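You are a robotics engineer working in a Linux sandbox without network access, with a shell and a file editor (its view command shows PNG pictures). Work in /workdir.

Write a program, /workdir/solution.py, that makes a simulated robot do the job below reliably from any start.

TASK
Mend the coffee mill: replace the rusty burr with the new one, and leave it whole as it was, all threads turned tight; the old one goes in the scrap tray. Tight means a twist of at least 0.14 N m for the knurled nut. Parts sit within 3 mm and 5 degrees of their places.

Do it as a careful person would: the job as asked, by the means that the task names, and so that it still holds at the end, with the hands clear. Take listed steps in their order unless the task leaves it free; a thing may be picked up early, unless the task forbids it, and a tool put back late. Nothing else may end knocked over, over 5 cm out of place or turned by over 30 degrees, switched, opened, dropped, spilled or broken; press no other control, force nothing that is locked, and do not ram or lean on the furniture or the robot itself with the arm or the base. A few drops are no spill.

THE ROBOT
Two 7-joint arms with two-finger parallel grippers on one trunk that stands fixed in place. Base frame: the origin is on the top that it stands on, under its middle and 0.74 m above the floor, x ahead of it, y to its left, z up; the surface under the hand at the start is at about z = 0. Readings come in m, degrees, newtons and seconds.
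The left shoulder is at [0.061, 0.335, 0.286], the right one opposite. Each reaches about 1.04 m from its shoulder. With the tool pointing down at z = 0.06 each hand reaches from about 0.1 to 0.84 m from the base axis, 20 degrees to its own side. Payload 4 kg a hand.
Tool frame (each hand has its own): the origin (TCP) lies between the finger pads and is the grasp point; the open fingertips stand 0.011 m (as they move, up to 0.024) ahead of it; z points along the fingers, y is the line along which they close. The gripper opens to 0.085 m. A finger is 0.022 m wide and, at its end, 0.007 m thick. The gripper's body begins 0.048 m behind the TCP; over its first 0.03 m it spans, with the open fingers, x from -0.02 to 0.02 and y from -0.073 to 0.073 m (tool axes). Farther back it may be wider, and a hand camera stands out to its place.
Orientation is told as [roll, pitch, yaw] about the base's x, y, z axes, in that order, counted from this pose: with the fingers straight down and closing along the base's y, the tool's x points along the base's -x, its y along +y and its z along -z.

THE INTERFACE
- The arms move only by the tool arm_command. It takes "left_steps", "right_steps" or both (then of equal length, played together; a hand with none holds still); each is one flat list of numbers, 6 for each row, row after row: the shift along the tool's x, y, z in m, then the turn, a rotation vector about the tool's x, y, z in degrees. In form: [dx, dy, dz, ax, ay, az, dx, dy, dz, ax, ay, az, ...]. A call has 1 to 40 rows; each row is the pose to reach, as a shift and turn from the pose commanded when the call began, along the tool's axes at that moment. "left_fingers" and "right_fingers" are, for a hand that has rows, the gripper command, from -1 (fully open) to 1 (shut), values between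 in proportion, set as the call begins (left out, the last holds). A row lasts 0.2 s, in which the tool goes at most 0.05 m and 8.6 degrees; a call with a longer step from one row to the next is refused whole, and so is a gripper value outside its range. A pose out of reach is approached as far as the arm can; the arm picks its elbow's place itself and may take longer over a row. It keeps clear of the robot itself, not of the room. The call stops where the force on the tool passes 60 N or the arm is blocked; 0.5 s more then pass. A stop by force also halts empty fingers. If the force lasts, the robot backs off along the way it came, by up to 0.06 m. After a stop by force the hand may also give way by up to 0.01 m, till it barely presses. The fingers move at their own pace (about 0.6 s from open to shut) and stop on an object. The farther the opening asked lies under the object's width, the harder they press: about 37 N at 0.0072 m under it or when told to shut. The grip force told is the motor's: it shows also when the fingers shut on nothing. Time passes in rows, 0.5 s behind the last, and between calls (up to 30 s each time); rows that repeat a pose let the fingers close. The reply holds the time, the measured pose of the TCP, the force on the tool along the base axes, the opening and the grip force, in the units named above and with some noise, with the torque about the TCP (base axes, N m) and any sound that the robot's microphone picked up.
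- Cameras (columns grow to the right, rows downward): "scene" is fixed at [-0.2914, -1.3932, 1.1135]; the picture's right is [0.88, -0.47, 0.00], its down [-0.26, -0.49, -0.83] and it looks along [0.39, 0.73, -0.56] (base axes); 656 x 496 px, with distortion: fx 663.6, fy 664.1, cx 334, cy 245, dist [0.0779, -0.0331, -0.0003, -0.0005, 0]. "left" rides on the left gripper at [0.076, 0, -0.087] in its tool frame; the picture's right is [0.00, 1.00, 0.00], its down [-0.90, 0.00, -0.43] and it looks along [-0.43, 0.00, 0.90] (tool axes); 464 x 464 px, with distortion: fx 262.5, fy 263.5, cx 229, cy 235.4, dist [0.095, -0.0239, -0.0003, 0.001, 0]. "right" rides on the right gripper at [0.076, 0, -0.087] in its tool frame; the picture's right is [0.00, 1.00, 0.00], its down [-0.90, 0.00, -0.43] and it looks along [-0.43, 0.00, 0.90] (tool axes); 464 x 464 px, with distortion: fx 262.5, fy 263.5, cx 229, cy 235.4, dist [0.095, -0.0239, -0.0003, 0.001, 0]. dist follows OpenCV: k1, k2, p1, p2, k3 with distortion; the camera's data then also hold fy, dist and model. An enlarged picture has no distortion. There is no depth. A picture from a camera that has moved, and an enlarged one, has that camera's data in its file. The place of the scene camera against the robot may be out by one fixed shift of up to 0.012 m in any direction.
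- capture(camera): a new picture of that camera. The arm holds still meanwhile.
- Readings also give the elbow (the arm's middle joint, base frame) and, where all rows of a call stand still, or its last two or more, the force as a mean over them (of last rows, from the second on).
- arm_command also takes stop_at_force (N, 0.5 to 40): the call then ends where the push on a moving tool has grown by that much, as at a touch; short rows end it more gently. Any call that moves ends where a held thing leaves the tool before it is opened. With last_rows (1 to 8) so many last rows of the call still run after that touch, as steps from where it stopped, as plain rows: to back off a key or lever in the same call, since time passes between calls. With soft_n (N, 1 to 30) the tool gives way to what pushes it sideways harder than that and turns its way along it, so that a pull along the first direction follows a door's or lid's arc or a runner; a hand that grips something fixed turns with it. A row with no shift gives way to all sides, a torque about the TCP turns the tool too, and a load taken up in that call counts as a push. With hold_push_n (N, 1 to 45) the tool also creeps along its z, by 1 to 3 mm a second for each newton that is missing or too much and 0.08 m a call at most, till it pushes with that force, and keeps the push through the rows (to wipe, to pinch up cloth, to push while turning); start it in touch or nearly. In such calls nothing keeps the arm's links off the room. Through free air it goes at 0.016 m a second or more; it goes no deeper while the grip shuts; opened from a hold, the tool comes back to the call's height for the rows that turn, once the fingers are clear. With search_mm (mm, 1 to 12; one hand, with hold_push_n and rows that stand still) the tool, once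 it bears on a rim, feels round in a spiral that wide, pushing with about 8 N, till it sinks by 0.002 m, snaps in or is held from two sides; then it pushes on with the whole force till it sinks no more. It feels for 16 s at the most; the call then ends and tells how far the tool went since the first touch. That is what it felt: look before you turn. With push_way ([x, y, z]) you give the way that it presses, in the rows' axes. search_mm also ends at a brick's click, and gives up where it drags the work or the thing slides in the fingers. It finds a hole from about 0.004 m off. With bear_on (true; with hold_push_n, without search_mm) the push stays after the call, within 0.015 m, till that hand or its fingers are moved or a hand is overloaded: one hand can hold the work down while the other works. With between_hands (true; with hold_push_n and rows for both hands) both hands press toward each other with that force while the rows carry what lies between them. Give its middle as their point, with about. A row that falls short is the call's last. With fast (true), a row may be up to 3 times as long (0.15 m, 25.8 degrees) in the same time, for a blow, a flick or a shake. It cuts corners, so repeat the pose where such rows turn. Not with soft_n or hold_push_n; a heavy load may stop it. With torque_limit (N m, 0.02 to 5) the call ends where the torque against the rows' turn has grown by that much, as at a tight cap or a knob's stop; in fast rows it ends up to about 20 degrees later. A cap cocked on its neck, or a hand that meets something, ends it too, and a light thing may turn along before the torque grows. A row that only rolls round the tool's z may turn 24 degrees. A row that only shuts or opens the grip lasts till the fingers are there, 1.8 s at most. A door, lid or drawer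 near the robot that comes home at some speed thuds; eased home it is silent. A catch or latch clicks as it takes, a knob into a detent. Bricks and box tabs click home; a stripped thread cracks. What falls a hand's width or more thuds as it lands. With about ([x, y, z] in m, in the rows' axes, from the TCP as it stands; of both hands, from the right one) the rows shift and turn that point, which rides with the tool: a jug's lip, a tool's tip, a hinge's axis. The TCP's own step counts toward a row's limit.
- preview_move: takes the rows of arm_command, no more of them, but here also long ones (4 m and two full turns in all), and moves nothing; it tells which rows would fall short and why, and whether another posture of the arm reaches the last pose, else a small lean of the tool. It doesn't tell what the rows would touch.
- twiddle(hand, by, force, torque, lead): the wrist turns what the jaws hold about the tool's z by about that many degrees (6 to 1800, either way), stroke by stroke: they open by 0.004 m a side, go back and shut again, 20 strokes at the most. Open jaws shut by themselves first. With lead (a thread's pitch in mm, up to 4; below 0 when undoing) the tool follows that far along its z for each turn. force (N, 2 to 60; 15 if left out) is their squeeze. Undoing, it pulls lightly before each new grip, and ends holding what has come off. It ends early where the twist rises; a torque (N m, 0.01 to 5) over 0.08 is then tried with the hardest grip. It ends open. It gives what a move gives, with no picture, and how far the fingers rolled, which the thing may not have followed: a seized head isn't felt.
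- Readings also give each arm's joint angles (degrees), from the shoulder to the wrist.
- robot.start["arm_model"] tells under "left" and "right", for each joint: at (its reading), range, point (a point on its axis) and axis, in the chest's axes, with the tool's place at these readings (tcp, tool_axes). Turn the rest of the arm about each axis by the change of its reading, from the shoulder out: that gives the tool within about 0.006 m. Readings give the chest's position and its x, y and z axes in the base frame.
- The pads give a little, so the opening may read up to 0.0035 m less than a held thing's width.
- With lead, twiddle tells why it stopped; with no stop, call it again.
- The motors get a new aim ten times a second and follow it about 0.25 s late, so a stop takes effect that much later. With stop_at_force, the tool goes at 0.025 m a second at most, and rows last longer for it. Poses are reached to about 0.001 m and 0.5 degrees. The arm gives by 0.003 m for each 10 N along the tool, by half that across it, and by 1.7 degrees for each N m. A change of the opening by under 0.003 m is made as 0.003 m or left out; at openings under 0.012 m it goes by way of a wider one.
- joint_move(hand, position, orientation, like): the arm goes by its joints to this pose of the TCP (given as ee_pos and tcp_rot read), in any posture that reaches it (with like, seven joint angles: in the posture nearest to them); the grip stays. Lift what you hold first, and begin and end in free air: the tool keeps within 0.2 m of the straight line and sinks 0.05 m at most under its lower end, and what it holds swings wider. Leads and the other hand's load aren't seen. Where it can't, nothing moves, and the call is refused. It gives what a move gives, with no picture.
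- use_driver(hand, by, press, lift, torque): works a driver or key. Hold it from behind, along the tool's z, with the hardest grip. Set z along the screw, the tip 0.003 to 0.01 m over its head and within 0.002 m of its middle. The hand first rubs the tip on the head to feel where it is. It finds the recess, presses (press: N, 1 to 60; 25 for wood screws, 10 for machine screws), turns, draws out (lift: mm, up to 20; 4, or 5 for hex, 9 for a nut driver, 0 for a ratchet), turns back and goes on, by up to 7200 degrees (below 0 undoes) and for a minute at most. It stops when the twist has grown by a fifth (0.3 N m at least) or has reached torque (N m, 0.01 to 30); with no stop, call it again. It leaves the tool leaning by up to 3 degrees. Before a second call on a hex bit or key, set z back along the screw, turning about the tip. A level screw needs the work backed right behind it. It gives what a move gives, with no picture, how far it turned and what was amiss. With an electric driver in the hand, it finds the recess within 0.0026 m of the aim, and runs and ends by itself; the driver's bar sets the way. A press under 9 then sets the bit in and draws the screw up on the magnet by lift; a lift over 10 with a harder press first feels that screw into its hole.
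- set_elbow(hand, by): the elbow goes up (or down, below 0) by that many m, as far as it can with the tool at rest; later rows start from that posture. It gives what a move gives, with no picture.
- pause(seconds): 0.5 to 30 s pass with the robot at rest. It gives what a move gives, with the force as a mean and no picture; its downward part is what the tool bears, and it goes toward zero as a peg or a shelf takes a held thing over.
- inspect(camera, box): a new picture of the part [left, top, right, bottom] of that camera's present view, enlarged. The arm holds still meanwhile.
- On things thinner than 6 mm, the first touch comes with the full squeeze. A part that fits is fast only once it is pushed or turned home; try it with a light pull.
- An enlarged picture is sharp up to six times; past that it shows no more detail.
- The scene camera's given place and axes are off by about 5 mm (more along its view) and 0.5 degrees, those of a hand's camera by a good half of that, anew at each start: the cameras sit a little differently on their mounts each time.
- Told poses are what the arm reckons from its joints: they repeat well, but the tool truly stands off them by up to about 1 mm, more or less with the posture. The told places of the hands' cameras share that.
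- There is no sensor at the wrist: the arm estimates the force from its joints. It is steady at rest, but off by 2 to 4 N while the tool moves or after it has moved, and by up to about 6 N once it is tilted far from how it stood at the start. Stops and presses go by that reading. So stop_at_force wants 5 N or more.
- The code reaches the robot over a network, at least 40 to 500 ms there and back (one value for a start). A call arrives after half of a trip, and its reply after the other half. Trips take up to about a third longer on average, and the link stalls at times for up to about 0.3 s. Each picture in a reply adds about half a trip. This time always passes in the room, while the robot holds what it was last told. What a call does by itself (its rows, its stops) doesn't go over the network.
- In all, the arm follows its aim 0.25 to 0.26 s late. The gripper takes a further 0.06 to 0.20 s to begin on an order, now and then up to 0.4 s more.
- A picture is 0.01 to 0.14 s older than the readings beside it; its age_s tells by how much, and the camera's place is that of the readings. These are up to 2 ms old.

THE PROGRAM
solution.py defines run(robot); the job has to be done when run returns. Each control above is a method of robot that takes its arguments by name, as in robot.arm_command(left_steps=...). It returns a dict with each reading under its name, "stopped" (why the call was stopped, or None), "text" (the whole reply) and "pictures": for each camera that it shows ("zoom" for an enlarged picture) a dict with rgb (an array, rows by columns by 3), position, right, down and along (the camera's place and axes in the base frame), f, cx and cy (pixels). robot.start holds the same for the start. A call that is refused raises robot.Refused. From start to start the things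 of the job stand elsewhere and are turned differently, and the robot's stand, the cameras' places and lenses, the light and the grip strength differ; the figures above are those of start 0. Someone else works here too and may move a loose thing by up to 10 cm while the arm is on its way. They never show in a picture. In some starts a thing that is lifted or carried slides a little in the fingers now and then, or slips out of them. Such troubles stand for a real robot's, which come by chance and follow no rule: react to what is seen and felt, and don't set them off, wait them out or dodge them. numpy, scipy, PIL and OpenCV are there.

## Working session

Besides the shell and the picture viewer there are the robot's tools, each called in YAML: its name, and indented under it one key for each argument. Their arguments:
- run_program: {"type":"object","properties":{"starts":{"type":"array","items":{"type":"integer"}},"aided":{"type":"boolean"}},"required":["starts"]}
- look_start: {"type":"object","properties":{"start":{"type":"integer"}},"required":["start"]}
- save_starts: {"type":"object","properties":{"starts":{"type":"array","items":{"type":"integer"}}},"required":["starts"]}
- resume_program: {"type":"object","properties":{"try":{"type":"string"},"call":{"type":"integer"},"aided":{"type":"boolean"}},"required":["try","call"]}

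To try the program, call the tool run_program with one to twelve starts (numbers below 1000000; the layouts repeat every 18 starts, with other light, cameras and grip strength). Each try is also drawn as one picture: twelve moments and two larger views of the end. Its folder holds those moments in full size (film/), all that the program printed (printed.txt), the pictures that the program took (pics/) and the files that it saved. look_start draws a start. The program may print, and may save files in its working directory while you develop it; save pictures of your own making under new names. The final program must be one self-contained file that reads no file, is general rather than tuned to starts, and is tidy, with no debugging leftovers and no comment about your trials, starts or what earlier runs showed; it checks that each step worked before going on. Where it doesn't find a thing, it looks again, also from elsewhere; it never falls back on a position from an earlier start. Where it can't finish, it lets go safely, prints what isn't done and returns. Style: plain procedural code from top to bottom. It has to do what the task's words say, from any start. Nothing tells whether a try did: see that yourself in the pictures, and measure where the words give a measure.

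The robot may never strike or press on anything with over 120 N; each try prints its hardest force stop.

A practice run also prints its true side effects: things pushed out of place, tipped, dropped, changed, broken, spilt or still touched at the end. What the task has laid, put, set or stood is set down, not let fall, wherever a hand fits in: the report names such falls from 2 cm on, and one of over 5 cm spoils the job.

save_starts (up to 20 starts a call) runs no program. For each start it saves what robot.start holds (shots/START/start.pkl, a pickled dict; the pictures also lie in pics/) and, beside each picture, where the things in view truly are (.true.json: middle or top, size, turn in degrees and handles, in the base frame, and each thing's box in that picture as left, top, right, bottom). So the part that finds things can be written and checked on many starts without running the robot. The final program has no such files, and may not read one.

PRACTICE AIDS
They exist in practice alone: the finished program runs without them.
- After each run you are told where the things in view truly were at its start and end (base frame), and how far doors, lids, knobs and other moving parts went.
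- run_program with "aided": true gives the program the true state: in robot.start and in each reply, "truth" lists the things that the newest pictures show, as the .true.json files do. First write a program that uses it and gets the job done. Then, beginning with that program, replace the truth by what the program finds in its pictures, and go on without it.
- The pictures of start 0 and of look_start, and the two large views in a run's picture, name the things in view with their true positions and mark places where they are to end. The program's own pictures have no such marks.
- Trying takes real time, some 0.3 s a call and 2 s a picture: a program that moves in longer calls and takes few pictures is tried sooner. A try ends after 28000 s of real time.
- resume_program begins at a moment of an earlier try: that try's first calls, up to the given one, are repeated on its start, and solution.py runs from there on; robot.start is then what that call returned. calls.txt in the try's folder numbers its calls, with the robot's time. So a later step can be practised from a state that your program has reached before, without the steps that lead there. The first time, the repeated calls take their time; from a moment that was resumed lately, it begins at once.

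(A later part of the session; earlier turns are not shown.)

```bash
cd /workdir && ls && cat build.sh && wc -l src/*.py && cat ed.py && cat tr.sh
```

```text
body.py
build.sh
cal.py
data.py
dv.py
ed.py
geo.py
lib_dev.py
mont.py
my
pics
runs
shots
solution.py
src
start0
t1.py
t10.py
t11.py
t12.py
t2.py
t3.py
t4.py
t5.py
t6.py
t7.py
t8.py
t9.py
tr.sh
#!/bin/bash
# ./build.sh | ./build.sh final | ./build.sh 'RESUME=(run,call,lambda S:S[k:])'
cd /workdir
if [ "$1" = final ]; then cat src/[a-y]_*.py > solution.py; else cat src/[a-z]_*.py > solution.py; 
python - "$1" <<'PY'
import sys,os
a=sys.argv[1]
if os.path.isfile(a): a=open(a).read()
s=open('solution.py').read(); open('solution.py','w').write(s.replace('#RESUME_HERE',a))
PY
fi
python -c "import ast;ast.parse(open('solution.py').read())" && wc -l solution.py
   29 src/a_head.py
  220 src/b_motion.py
  185 src/c_vision.py
  162 src/d_things.py
  219 src/e_room.py
  215 src/f_look.py
  240 src/g_steps.py
  110 src/h_fallen.py
  143 src/k_job.py
  120 src/z_dev.py
 1643 total
def sub(f,a,b):
    f='/workdir/src/'+f+'.py'; s=open(f).read(); assert s.count(a)==1,(f,s.count(a),a); open(f,'w').write(s.replace(a,b))
def cut(f,a,b,new):
    f='/workdir/src/'+f+'.py'; s=open(f).read(); i=s.index(a); j=s.index(b,i) if b else len(s); open(f,'w').write(s[:i]+new+s[j:])
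#!/bin/bash
# tr.sh run [from-pattern] [n]
grep -v '#[0-9]' runs/$1/trace.txt | grep -v 'best_of\|\. travel\|closer_look \[[a-z]* mill.* 0\.[5-9][0-9]*\]' | sed -e 's/ el0\.[0-9]* *//; s/ t0\.0)/)/g; s/\(left\|right\) //; s/stopped in row/row/; s/; the commanded.*//' | awk -v p="${2:-.}" 'f||$0~p{f=1;print}' | cut -c1-170 | head -${3:-60}
```

```bash
cd /workdir && cat src/a_head.py src/b_motion.py
```

```text
"""Mend the coffee mill: nut, crank and hopper off, burrs swapped, all put back and the nut turned tight."""
from types import SimpleNamespace

import cv2
import numpy as np
from scipy import ndimage, sparse, spatial
from scipy.sparse.csgraph import dijkstra
from scipy.spatial.transform import Rotation

# ---------------------------------------------------------------- the robot (m, degrees)

HANDS = ("left", "right")
SHOULDER = {"left": np.array([0.061, 0.335, 0.286]), "right": np.array([0.061, -0.335, 0.286])}
UPPER_ARM, FOREARM, WRIST_TO_TCP = 0.421, 0.314, 0.309
FULL_OPENING, FINGERTIP = 0.085, 0.024
FINGERS_DOWN = np.diag([-1.0, 1.0, -1.0])
ORIGIN, UP = np.zeros(3), np.array([0.0, 0.0, 1.0])
TRAVEL_Z, LOOK_Z = 0.38, 0.34
EASY = 0.03
TRIES = 5


class Unfinished(Exception):
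    """A step could not be done."""


class Lost(Exception):
    """The named thing has left the fingers, or is not where it was."""


# ---------------------------------------------------------------- poses
# A pose is a pair of place and axes. Most of these functions also take whole arrays of poses.

def length(vectors):
    return np.linalg.norm(vectors, axis=-1)


def turned(rotvec):
    rotvec = np.array(rotvec, float)
    return Rotation.from_rotvec(rotvec.reshape(-1, 3), degrees=True).as_matrix().reshape(rotvec.shape + (3,))


def rotvec_of(matrix):
    return Rotation.from_matrix(matrix).as_rotvec(degrees=True)


def heading(angle):
    return np.stack([np.cos(np.radians(angle)), np.sin(np.radians(angle)), 0.0 * angle], -1)


def wrapped(angle, period=360.0):
    return (angle + period / 2) % period - period / 2


def at(place, z):
    return np.array([place[0], place[1], z])


def apart(place, other):
    return length((place - other)[..., :2])


def upright(place, yaw):
    return np.array(place, float), turned(np.multiply.outer(yaw, UP))


def yaw_of(thing):
    return np.degrees(np.arctan2(thing[1][..., 1, 0], thing[1][..., 0, 0]))


def tilt_of(thing):
    """The angle between a pose's z and the vertical, whichever way it points."""
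    return np.degrees(np.arccos(np.minimum(np.abs(thing[1][..., 2, 2]), 1)))


def joined(frame, inner):
    """A pose told in a frame, as seen from outside of that frame."""
    return frame[0] + (frame[1] @ inner[0][..., None])[..., 0], frame[1] @ inner[1]


def inverse(frame):
    return -frame[1].T @ frame[0], frame[1].T


def spun(thing, angle):
    return joined(thing, upright(ORIGIN, angle))


def raised(thing, height):
    return thing[0] + height * UP, thing[1]


def backed(tool, distance):
    return tool[0] - distance * tool[1][..., 2], tool[1]


def stacked(poses):
    return np.array([place for place, _ in poses]), np.array([axes for _, axes in poses])


def azimuth(hand, place):
    return np.degrees(np.arctan2(place[..., 1] - SHOULDER[hand][1], place[..., 0] - SHOULDER[hand][0]))


def tool_axes(yaw, lean=ORIGIN):
    """Fingers down, turned by yaw about the vertical and then leant by a level rotation vector."""
    return turned(lean) @ turned(np.multiply.outer(yaw, UP)) @ FINGERS_DOWN


def yaw_and_lean(axes):
    pivot = np.cross(-UP, axes[..., 2])
    lean = pivot * (np.degrees(np.arctan2(length(pivot), -axes[..., 2, 2])) / (length(pivot) + 1e-9))[..., None]
    level = turned(-lean) @ axes
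    return np.degrees(np.arctan2(-level[..., 1, 0], -level[..., 0, 0])), lean


def wrist_turn(hand, place, axes):
    """The tool's yaw against the arm's plane: 180 has the camera outside, 0 and 360 are past the wrist's end."""
    return (yaw_and_lean(axes)[0] - azimuth(hand, place - WRIST_TO_TCP * axes[..., 2])) % 360


def arm_points(hand, place, axes):
    """Elbow and wrist of the arm with its elbow up."""
    shoulder, wrist = SHOULDER[hand], place - WRIST_TO_TCP * axes[..., 2]
    span = length(wrist - shoulder)[..., None]
    along = (wrist - shoulder) / span
    across = UP - along * along[..., 2:]
    foot = np.clip((UPPER_ARM ** 2 - FOREARM ** 2 + span ** 2) / (2 * span), 0, UPPER_ARM)
    return shoulder + foot * along + np.sqrt(UPPER_ARM ** 2 - foot ** 2) * across / length(across)[..., None], wrist


def overreach(hand, place, axes):
    """How far (m) a pose lies outside of what the arm reaches with ease; below 0 inside."""
    elbow, wrist = arm_points(hand, place, axes)
    span = length(wrist - SHOULDER[hand])
    bend = np.degrees(np.arccos(np.clip(np.sum((wrist - elbow) * axes[..., 2], -1) / length(wrist - elbow), -1, 1)))
    return np.max([span - 0.710, 0.265 - span, 0.17 - apart(wrist, SHOULDER[hand]), (bend - 108) * 0.004], 0)


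def eased(hand, place, axes):
    """The same axes, leant from or to the shoulder just as far as the place asks for."""
    leant = turned(np.outer(sorted(range(-30, 51, 2), key=abs), heading(azimuth(hand, place) - 90))) @ axes
    return leant[np.maximum(overreach(hand, place, leant), 0).argmin()]


def above(hand, tool):
    """A pose high above a tool pose, leaning little, so that the camera sees what is below."""
    yaw, lean = yaw_and_lean(tool[1])
    place = at(tool[0], LOOK_Z)
    return place, eased(hand, place, tool_axes(yaw, lean * min(1, 16 / (length(lean) + 1e-9))))


def coordinates(hand, tool):
    """Place, yaw and lean of a tool pose in one row; between two such rows the wrist stays within its range."""
    yaw, lean = yaw_and_lean(tool[1])
    middle = azimuth(hand, tool[0] - WRIST_TO_TCP * tool[1][:, 2]) + 180
    return np.r_[tool[0], middle + wrapped(yaw - middle), lean]


def tool_at(rows):
    return rows[..., :3], tool_axes(rows[..., 3], rows[..., 4:])


def path_between(hand, start, goal, step=0.045, turn=8.0):
    """Poses on a straight line."""
    first, last = coordinates(hand, start), coordinates(hand, goal)
    count = int(max(length((last - first)[:3]) / step, length((last - first)[3:]) / turn)) + 1
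    return [tool_at(row) for row in np.linspace(first, last, count + 1)[1:]]


# ---------------------------------------------------------------- moves

def pose(job, hand):
    turn = Rotation.from_euler("xyz", job.reply[hand + "_tcp_rot"], degrees=True).as_matrix()
    return np.array(job.reply[hand + "_ee_pos"]), turn @ FINGERS_DOWN


def opening(job):
    return job.reply[job.hand + "_opening"]


def held_pose(job):
    return joined(pose(job, job.hand), inverse(job.grip))


def outcome(job):
    """Why the last move stopped early, or None. Raises Lost if the fingers have lost their part."""
    name = job.held
    if name and (opening(job) < 0.002 or "left the tool" in str(job.reply["stopped"])):
        job.things[name], job.held = held_pose(job), None
        raise Lost(name)
    return job.reply["stopped"]


def play(job, hand, path, gap=None, **options):
    """Take the hand through a list of poses. Returns why the robot stopped early, or None."""
    if gap is not None:
        options[hand + "_fingers"] = float(np.clip(1 - 2 * gap / FULL_OPENING, -1, 1))
    for first in range(0, len(path), 40):
        place, axes = pose(job, hand)
        rows = [np.r_[(aim[0] - place) @ axes, rotvec_of(axes.T @ aim[1])] for aim in path[first:first + 40]]
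        job.reply = job.robot.arm_command(**{hand + "_steps": np.ravel(rows).tolist()}, **options)
        if job.reply["stopped"]:
            break
    return outcome(job)


def move(job, hand, place, axes=None, step=0.045, turn=8.0, wait=0, rest=0, **options):
    """A straight move, with rows at rest before (for the fingers) and after it."""
    start = pose(job, hand)
    path = path_between(hand, start, (place, start[1] if axes is None else axes), step, turn)
    return play(job, hand, [start] * wait + path + path[-1:] * rest, **options)


def swing(job, hand, place, axes):
    """Through free air by the joints, ending with the elbow up and the arm in one upright plane."""
    elbow, wrist = arm_points(hand, place, axes)
    bearing = azimuth(hand, wrist)
    slopes = [np.degrees(np.arctan2(link @ heading(bearing), link[2]))
              for link in (elbow - SHOULDER[hand], wrist - elbow, axes[:, 2])]
    mirror = 1 if hand == "right" else -1
    joints = [mirror * bearing, slopes[0], 0, slopes[1] - slopes[0], 0, (slopes[2] - slopes[1]) % 360,
              mirror * (wrist_turn(hand, place, axes) - 180)]
    angles = Rotation.from_matrix(axes @ FINGERS_DOWN).as_euler("xyz", degrees=True)
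    try:
        job.reply = job.robot.joint_move(hand=hand, position=place.tolist(), orientation=angles.tolist(),
                                         like=[float(joint) for joint in joints])
    except job.robot.Refused:
        return move(job, hand, place, axes)
    return outcome(job)


def check_arrival(job, hand, place, stopped):
    if stopped or length(pose(job, hand)[0] - place) > 0.02:
        raise Unfinished(f"the {hand} hand did not get to {np.round(place, 3)}: {stopped}")


def travel(job, hand, place, axes, height=TRAVEL_Z):
    """Up, across above everything, and down to the pose."""
    start, start_axes = pose(job, hand)
    stopped = None
    if start[2] < height - 0.01:
        stopped = move(job, hand, at(start, height), eased(hand, at(start, height), start_axes))
    high = at(place, max(place[2], height))
    stopped = stopped or swing(job, hand, high, eased(hand, high, axes))
    if place[2] < height:
        stopped = stopped or move(job, hand, place, axes)
    check_arrival(job, hand, place, stopped)
```

```bash
cd /workdir && cat src/c_vision.py src/d_things.py
```

```text
# ---------------------------------------------------------------- pictures

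def view_of(picture, mount):
    """A picture with its camera's data; mount is the camera's own shift and turn from its told pose."""
    axes = np.array([picture["right"], picture["down"], picture["along"]], float).T
    return SimpleNamespace(
        rgb=np.asarray(picture["rgb"], np.float32), position=np.array(picture["position"], float),
        axes=Rotation.from_matrix(axes).as_matrix(), focal=np.array([picture["f"], picture.get("fy", picture["f"])]),
        middle=np.array([picture["cx"], picture["cy"]]) - 0.5, bend=np.array(picture.get("dist", [0.0] * 5), float),
        mount=mount)


def seen_from(frame, view):
    """The same view, told in another frame."""
    position, axes = joined(inverse(frame), (view.position, view.axes))
    return SimpleNamespace(**{**vars(view), "position": position, "axes": axes})


def camera_pose(view):
    """The camera's place and axes, put right by what is known of its mount."""
    return view.position + view.axes @ view.mount[:3], view.axes @ turned(view.mount[3:])


def pixels(view, points):
    place, axes = camera_pose(view)
    local = (points - place) @ axes
    x, y = np.moveaxis(np.clip(local[..., :2] / np.maximum(local[..., 2:], 1e-3), -1.3, 1.3), -1, 0)
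    k1, k2, p1, p2 = view.bend[:4]
    square = x * x + y * y
    stretch = 1 + k1 * square + k2 * square ** 2
    bent = np.stack([x * stretch + 2 * p1 * x * y + p2 * (square + 2 * x * x),
                     y * stretch + 2 * p2 * x * y + p1 * (square + 2 * y * y)], -1)
    return bent * view.focal + view.middle


def sampled(image, spots):
    """The image at a 2-d array of pixel positions, zero outside of it."""
    return cv2.remap(image, np.ascontiguousarray(spots, np.float32), None, cv2.INTER_LINEAR)


def blurred(image, sigma):
    return cv2.GaussianBlur(image, (0, 0), sigma)


def level_grid(middle, reach, cell, z):
    """Points of a level square, indexed by x and then y."""
    steps = np.arange(-round(reach / cell), round(reach / cell) + 1) * cell
    x, y = np.meshgrid(middle[0] + steps, middle[1] + steps, indexing="ij")
    return np.stack([x, y, np.full_like(x, z)], -1)


def tints(view):
    """How green and how red each pixel is, whatever the brightness."""
    red, green, blue = np.moveaxis(np.log(blurred(view.rgb, 0.8) + 12), -1, 0)
    return green - (red + blue) / 2, red - green


def bare_table(view):
    """Mask of the pixels that show the table's smooth green top."""
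    greenness = tints(view)[0]
    smooth = np.log(blurred(view.rgb, 0.9) + 25)
    slope = np.hypot(*np.gradient(smooth, axis=(0, 1))).max(-1)
    likely = (greenness > 0.05) & (slope < 0.02)
    if likely.mean() < 0.02:
        return np.zeros(likely.shape, np.float32)
    usual = np.median(greenness[likely])
    mask = (greenness > 0.62 * usual) & (greenness < 1.75 * usual) & (slope < 0.022 + 2 * np.median(slope[likely]))
    patches, count = ndimage.label(cv2.morphologyEx(mask.astype(np.uint8), cv2.MORPH_OPEN, np.ones((7, 7))))
    return ((np.bincount(patches.ravel()) > 500)[patches] & (patches > 0)).astype(np.float32)


# ---------------------------------------------------------------- finding a shape by its edges
# A shape is an array of edge points: x, y, z, the edge's direction, and the side from which it shows.

ALWAYS, NEAR_SIDE, FAR_SIDE = 0, 1, -1


def ring(radius, z, count, shows=ALWAYS, x=0.0, y=0.0):
    angles = np.arange(count) * 2 * np.pi / count
    cos, sin, zero = np.cos(angles), np.sin(angles), np.zeros(count)
    return np.c_[x + radius * cos, y + radius * sin, z + zero, -sin, cos, zero, shows + zero]


def line(start, end, count, shows=ALWAYS):
    way = np.subtract(end, start)
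    shares = 0.06 + 0.88 * (np.arange(count)[:, None] + 0.5) / count
    return np.c_[start + shares * way, np.tile(way / np.linalg.norm(way), (count, 1)), np.full(count, shows)]


def oblong(half_x, half_y, z, count, shows=ALWAYS):
    corners = [(half_x, half_y, z), (-half_x, half_y, z), (-half_x, -half_y, z), (half_x, -half_y, z)]
    return np.vstack([line(corners[index - 1], corners[index], count, shows) for index in range(4)])


def placed(shape, thing):
    return np.c_[thing[0] + shape[:, :3] @ thing[1].T, shape[:, 3:6] @ thing[1].T, shape[:, 6]]


def matches(view, shape, symmetry, middle, reach, cell, count):
    """The upright poses around a place at which a shape's edges match the picture best."""
    radius = np.linalg.norm(shape[:, :2], axis=1).max()
    yaws = np.arange(0, max(symmetry, 0.1), min(np.degrees(1.5 * cell / radius), 10))
    margin = int(radius / cell) + 2
    size = 2 * round(reach / cell) + 1
    depth = np.linalg.norm(view.position - middle)
    image = blurred(view.rgb, max(0.3, 0.4 * cell * view.focal[0] / depth))
    inside = cv2.erode(np.ones(image.shape[:2], np.float32), np.ones((9, 9)), borderValue=0)
    maps = np.zeros((len(yaws), size, size), np.float32)
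    heights = np.round(shape[:, 2] / (2 * cell))
    for height in np.unique(heights):
        level = shape[heights == height]
        z = level[:, 2].mean()
        spots = pixels(view, level_grid(middle, (size // 2 + margin) * cell, cell, middle[2] + z))
        slope_x, slope_y = np.gradient(sampled(image, spots), axis=(0, 1))
        flow = ((slope_x + 1j * slope_y) ** 2).sum(-1) * (sampled(inside, spots) > 0.99)
        flow /= np.abs(flow) + 60
        real, imaginary = blurred(flow.real.copy(), 0.7), blurred(flow.imag.copy(), 0.7)
        for index, yaw in enumerate(yaws):
            turn = np.exp(1j * np.radians(yaw))
            offsets, ways = (level[:, 0] + 1j * level[:, 1]) * turn / cell, ((level[:, 3] + 1j * level[:, 4]) * turn) ** 2
            for offset, way in zip(offsets, ways.astype(np.complex64)):
                x, y = margin + round(offset.real), margin + round(offset.imag)
                maps[index] -= way.real * real[x:x + size, y:y + size] + way.imag * imaginary[x:x + size, y:y + size]
    best = maps.max(0)
    peaks = np.argwhere(best == ndimage.maximum_filter(best, 9))
    peaks = peaks[np.argsort(-best[tuple(peaks.T)])[:count]]
    return [upright(middle + np.r_[peak - len(best) // 2, 0] * cell, yaws[maps[:, peak[0], peak[1]].argmax()])
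            for peak in peaks]


def edge_offsets(view, shape, thing, window):
    """For each point of a placed shape: where it is, the way across its edge, how far off the picture's edge
    lies that way, and how distinct that edge is (0 to 1)."""
    edges = placed(shape, thing)
    facing = np.sum(np.cross(edges[:, 3:6], thing[1][:, 2]) * (view.position - edges[:, :3]), axis=1)
    points, ways = np.hsplit(edges[edges[:, 6] * facing >= 0, :6], 2)
    sights = points - camera_pose(view)[0]
    across = np.cross(sights, ways)
    across /= np.linalg.norm(across, axis=1, keepdims=True)
    pixel = np.median(sights @ view.axes[:, 2]) / view.focal[0]
    step = max(window / 12, pixel / 2)
    steps = np.arange(-int(window / step) - 2, int(window / step) + 3) * step
    probes = points[:, None] + steps[:, None] * across[:, None]
    image = blurred(view.rgb, max(0.7, 0.8 * step / pixel))
    spots = [pixels(view, probes + slide * pixel * ways[:, None]) for slide in (-2, 0, 2)]
    slopes = np.linalg.norm(np.gradient(np.mean([sampled(image, spot) for spot in spots], 0), axis=1), axis=-1)
    slopes *= max(1, pixel / step)
    is_peak = (slopes[:, 1:-1] >= slopes[:, :-2]) & (slopes[:, 1:-1] > slopes[:, 2:])
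    rating = np.sqrt(slopes[:, 1:-1]) * is_peak * np.exp(-0.7 * (steps[1:-1] / window) ** 2)
    peak = rating.argmax(1) + 1
    before, top, after = (slopes[np.arange(len(peak)), peak + shift] for shift in (-1, 0, 1))
    offsets = steps[peak] + step * np.clip((after - before) / (2 * np.maximum(2 * top - before - after, 1e-6)), -1, 1)
    seen = ((spots[1] > 3) & (spots[1] < np.array(view.rgb.shape[1::-1]) - 4)).all((1, 2)) & is_peak.any(1)
    return points, across, offsets, np.clip((top - 2) / 6, 0, 1) * seen


def fitted(views, shape, thing, slack, windows, mount_slack=None):
    """Move a shape onto the pictures' edges. slack tells how far it may be off (3 shifts in m, 3 turns in
    degrees); with mount_slack the camera's mount is fitted as well. Returns the pose and the share of edges found."""
    free_mount = mount_slack is not None
    stiffness = 0.001 / np.r_[slack, mount_slack if free_mount else np.ones(6)]
    change, start, mount = np.zeros(12), thing, views[0].mount
    for window in np.repeat(windows, 2):
        rows, offsets, weights = [], [], []
        for view in views:
            points, across, offset, weight = edge_offsets(view, shape, thing, window)
            place, axes = camera_pose(view)
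            camera = -np.c_[across @ axes, np.radians(np.cross(points - place, across)) @ axes] * free_mount
            rows.append(np.c_[across, np.radians(np.cross(points - thing[0], across)), camera])
            offsets.append(offset)
            weights.append(weight)
        rows, offsets, weights = np.vstack(rows), np.concatenate(offsets), np.concatenate(weights)
        step = np.zeros(12)
        for scale in (1.0, 0.6, 0.4, 0.3):
            trust = weights / (1 + ((offsets - rows @ step) / (scale * window)) ** 2) ** 2
            step = np.linalg.solve(rows.T * trust @ rows + np.diag(stiffness ** 2),
                                   rows.T * trust @ offsets - stiffness ** 2 * change)
        change += step
        thing = start[0] + change[:3], turned(change[3:6]) @ start[1]
        if free_mount:
            for view in views:
                view.mount = mount + change[6:]
    return thing, np.mean(weights * (np.abs(offsets - rows @ step) < 0.4 * windows[-1]))


# ---------------------------------------------------------------- the things
# A thing's frame stands in the middle of its foot. It is found by its edges and looks the same after a turn by
# symmetry (0: round). Its columns (x, y, radius, top) enclose it; from above it covers a radius around x = middle.
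# Of a part, seat and entry are the heights of its foot on the mill when home and where it begins to go on;
# grips are the tool's possible poses in its frame, and width is what the fingers then read.

def grips_at(point, depth, leans, spins):
    """Tool poses with a point so far ahead of the TCP, at all these leans and turns about the part's z."""
    return stacked([joined(upright(ORIGIN, spin), backed((np.array(point), tool_axes(0, lean)), depth))
                    for lean in leans for spin in spins])


def body(profile, x=0.0):
    """Rings round a turned body whose profile is told as radius and height."""
    return np.vstack([ring(radius, z, 12, ALWAYS, x) for radius, z in profile])


ALL_ROUND = range(0, 360, 10)
SPINDLE_TOP, TRAY_FLOOR = 0.206, 0.004
THREAD_PITCH, THREAD_TURNS, TIGHT = 0.001, 6.2, 0.14
SPINDLE = np.vstack([ring(0.002, SPINDLE_TOP, 24), ring(0.003, SPINDLE_TOP - 0.001, 24, FAR_SIDE)])
SCREWS = np.vstack([ring(0.0029, 0.1157, 8, ALWAYS, x, y) for x in (-0.0496, 0.0496) for y in (-0.0496, 0.0496)])
BURR_PROFILE = [(0.022, 0.0), (0.022, 0.002), (0.0116, 0.0235), (0.0095, 0.0245), (0.0095, 0.0677), (0.0068, 0.0803)]
NUT_PROFILE = [(0.0141, 0.0), (0.0141, 0.0115), (0.0119, 0.012), (0.009, 0.0155), (0.005, 0.0173), (0.0005, 0.018)]
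HOPPER_PROFILE = [(0.0245, 0.0), (0.0245, 0.027), (0.039, 0.038), (0.048, 0.05), (0.051, 0.062)]
KNOB_PROFILE = [(0.0066, 0.005), (0.0058, 0.013), (0.0122, 0.0245), (0.0122, 0.034), (0.009, 0.038)]
KNOB_X = 0.087

MILL = SimpleNamespace(
    edges=np.vstack([oblong(0.0631, 0.0631, 0.112, 14), SCREWS]), symmetry=90, radius=0.097,
    columns=[(0, 0, 0.075, 0.12), (0, 0, 0.004, SPINDLE_TOP)]
    + [(x, y, 0.032, 0.12) for x in (-0.046, 0.046) for y in (-0.046, 0.046)])
TRAY = SimpleNamespace(edges=oblong(0.0617, 0.0541, 0.028, 14), symmetry=180, radius=0.08, columns=[(0, 0, 0.08, 0.028)])
NUT = SimpleNamespace(
    edges=np.vstack([ring(0.0116, 0.012, 24), ring(0.0138, 0.011, 40, FAR_SIDE), ring(0.0138, 0.0, 40, NEAR_SIDE)]),
    symmetry=0, hull=body(NUT_PROFILE), columns=[(0, 0, 0.014, 0.018)], middle=0.0, radius=0.014,
    seat=0.196, entry=SPINDLE_TOP, grips=grips_at((0, 0, 0.002), FINGERTIP, [ORIGIN], ALL_ROUND), width=0.0278)
CRANK = SimpleNamespace(
    edges=np.vstack([oblong(0.0118, 0.0118, 0.0118, 8), oblong(0.0063, 0.0063, 0.0118, 6),
                     oblong(0.0118, 0.0118, 0.0, 6, NEAR_SIDE)]
                    + [line((0.014, y, 0.0045), (0.07, y, 0.0045), 16) for y in (-0.0087, 0.0087)]),
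    symmetry=360, hull=np.vstack([oblong(0.012, 0.012, z, 4) for z in (0, 0.012)] + [body([(0.009, 0)] + KNOB_PROFILE, KNOB_X)]),
    columns=[(0, 0, 0.017, 0.012), (0.03, 0, 0.015, 0.005), (0.06, 0, 0.015, 0.005), (KNOB_X, 0, 0.012, 0.038)],
    middle=0.043, radius=0.056, seat=0.183, entry=0.1935,
    grips=grips_at((0, 0, 0.002), FINGERTIP, [ORIGIN], (0, 180)), width=0.024)
HOPPER = SimpleNamespace(
    edges=np.vstack([ring(0.0509, 0.061, 56), ring(0.0488, 0.0625, 24), ring(0.0237, 0.0275, 28),
                     ring(0.0152, 0.0275, 20)]),
    symmetry=0, hull=body(HOPPER_PROFILE), columns=[(0, 0, 0.052, 0.063)], middle=0.0, radius=0.052,
    seat=0.113, entry=0.122, grips=grips_at((0, -0.0507, 0.0725), 0, [(11.5, 0, 0)], ALL_ROUND), width=0.005)
BURR = SimpleNamespace(
    edges=np.vstack([ring(0.0035, 0.0803, 24), oblong(0.0059, 0.0059, 0.0803, 8), ring(0.0095, 0.0677, 20),
                     ring(0.0116, 0.0235, 20, NEAR_SIDE), ring(0.022, 0.0006, 40)]),
    symmetry=90, hull=body(BURR_PROFILE), columns=[(0, 0, 0.022, 0.024), (0, 0, 0.01, 0.082)], middle=0.0, radius=0.022,
    seat=0.113, entry=SPINDLE_TOP,
    grips=grips_at((0, 0, 0.065), 0, [(0, pitch, 0) for pitch in range(-24, 33, 4)], ALL_ROUND), width=0.0188)
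KINDS = {"mill": MILL, "tray": TRAY, "nut": NUT, "crank": CRANK, "hopper": HOPPER, "rusty burr": BURR, "new burr": BURR}


# ---------------------------------------------------------------- how a part that has fallen may lie
# Each such rest counts as a kind of thing with a level frame of its own. righted is the pose in which it is let go
# when it is turned over; from there it settles the right way up, or into the next rest on the way to that.

def tipped(hull, rotvec):
    """The pose in which a hull, turned by a rotation vector, touches the table with its middle above the origin."""
    points = hull[:, :3] @ turned(rotvec).T
    return -at((points.min(0) + points.max(0)) / 2, points[:, 2].min()), turned(rotvec)


def flanks(profile, side, x=0.0):
    """The two outlines of a turned body that lie toward a side and away from it."""
    corners = [np.array([(x, 0, z) + sign * radius * np.array(side) for radius, z in profile]) for sign in (-1, 1)]
    return np.vstack([line(one, other, int(length(other - one) / 0.0025)) for row in corners for one, other in zip(row, row[1:])])


def fingertips_low(tool, gap):
    """The height of the fingertips' lowest corner."""
    return tool[0][2] + FINGERTIP * tool[1][2, 2] - np.abs(tool[1][2, :2]) @ (0.011, gap / 2 + 0.007)


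def rest_of(part, tipping, edges, hold, width, righting, leans, yaw=0, symmetry=360):
    """A part tipped by a rotation vector. Its edges and the point to hold are told in its own frame; the tool,
    at a yaw, leans against the righting turn by one of the leans."""
    frame = tipped(part.hull, tipping)
    hull, edges = placed(part.hull, frame), placed(np.vstack(edges), frame)
    edges = edges[(edges[:, 6] == ALWAYS) | (edges[:, 6] * np.cross(edges[:, 3:6], frame[1][:, 2])[:, 2] > 0.3)]
    edges[:, 6] = ALWAYS
    radius, pivot = length(hull[:, :2]).max(), np.array(righting) / length(righting)
    grips = [backed((frame[0] + frame[1] @ hold, tool_axes(yaw + half, -lean * pivot)), FINGERTIP - 0.007)
             for half in (0, 180) for lean in leans]
    return SimpleNamespace(
        edges=edges, symmetry=symmetry, hull=hull, columns=[(0, 0, radius, hull[:, 2].max())], middle=0.0, radius=radius,
        grips=stacked([raised(grip, max(0.002 - fingertips_low(grip, width), 0)) for grip in grips]), width=width,
        righted=tipped(hull, righting))


def crank_on_its_side(side):
    corners = [(x, side * 0.0118, z) for x, z in ((-0.0118, 0), (0.0118, 0), (0.0118, 0.0118), (-0.0118, 0.0118))]
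    edges = [line(corners[index - 1], corners[index], 6) for index in range(4)] + [flanks(KNOB_PROFILE, (1, 0, 0), KNOB_X)]
    edges += [line((0.013, side * 0.0087, z), (0.08, side * 0.0087, z), 14) for z in (0, 0.0045)]
    return rest_of(CRANK, (side * 82, 1.4, -side * 1.6), edges, (KNOB_X, 0, 0.029), 0.024, (-side * 64, 0, 0), range(0, 41, 8), 90)


LYING_BURR = rest_of(
    BURR, (0, 100.4, 0),
    [flanks(BURR_PROFILE[:5], (0, 1, 0)), line((-0.006, -0.006, 0.0803), (-0.006, 0.006, 0.0803), 5)]
    + [ring(radius, z, count, NEAR_SIDE) for radius, z, count in ((0.022, 0, 40), (0.011, 0.024, 20), (0.0095, 0.0677, 20))],
    (0, 0, 0.052), BURR.width, (0, -88, 0), range(-24, 49, 8))
RESTS = {
    "nut": [
        rest_of(NUT, (0, 90, 0), [flanks(NUT_PROFILE, (0, 1, 0))] + [ring(0.0141, z, 32, NEAR_SIDE) for z in (0, 0.0115)],
                (0, 0, 0.008), NUT.width, (0, -66, 0), range(0, 41, 8)),
        rest_of(NUT, (0, 180, 0), [ring(0.0141, 0, 32), ring(0.0032, 0, 32)],
                (0, 0, 0.006), NUT.width, (0, -90, 0), (32, 40, 48, 56), symmetry=0)],
    "crank": [
        crank_on_its_side(1), crank_on_its_side(-1),
        rest_of(CRANK, (0, 163.5, 0), [oblong(0.0118, 0.0118, 0, 8), oblong(0.0063, 0.0063, 0, 6)]
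                + [line((0.014, y, 0), (0.085, y, 0), 16) for y in (-0.0087, 0.0087)],
                (0.05, 0, 0.002), 0.0174, (42, 0, 0), (0,))],
    "hopper": [
        rest_of(HOPPER, (0, 66, 0), [flanks(HOPPER_PROFILE, (0, 1, 0)), ring(0.0509, 0.062, 56), ring(0.0245, 0, 36, NEAR_SIDE)],
                (0, 0, 0.011), 0.049, (0, -48, 0), (-12, -6, 0)),
        rest_of(HOPPER, (0, 180, 0), [ring(0.0509, 0.06, 48), ring(0.0245, 0, 32), ring(0.015, 0, 24)],
                (0, 0, 0.012), 0.049, (0, -108, 0), (40, 48, 56), symmetry=0)],
    "rusty burr": [LYING_BURR],
    "new burr": [LYING_BURR],
}


def shape_of(job, name):
    """A thing's edges; those of the mill and its burr depend on what else is on it."""
    if name == "new burr" and {name, "hopper"} <= job.mounted:
        return BURR.edges[BURR.edges[:, 2] > 0.06]
    if name != "mill":
        return job.kinds[name].edges
    if "nut" not in job.mounted:
        return np.vstack([MILL.edges, SPINDLE])
    return np.vstack([MILL.edges] + [placed(part.edges, upright(part.seat * UP, 0)) for part in (HOPPER, NUT)])


def is_upright(job, name):
    return job.kinds[name] is KINDS[name]


def seat_of(job, name):
    """The pose that a part has on the whole mill."""
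    return joined(job.things["mill"], upright(KINDS[name].seat * UP, job.crank_turn))


def turned_least(job, name, kind, thing):
    """Of the level poses that look the same as this one, that nearest to how the thing was turned before."""
    former = yaw_of(job.things[name])
    return upright(thing[0], former + (wrapped(yaw_of(thing) - former, kind.symmetry) if kind.symmetry else 0))


def note_pose(job, name, thing):
    """Keep a thing's new pose; what is on the mill goes along with it."""
    if name == "mill":
        change = joined(thing, inverse(job.things["mill"]))
        job.things.update({part: joined(change, job.things[part]) for part in job.mounted & set(job.things)})
    job.things[name] = thing
```

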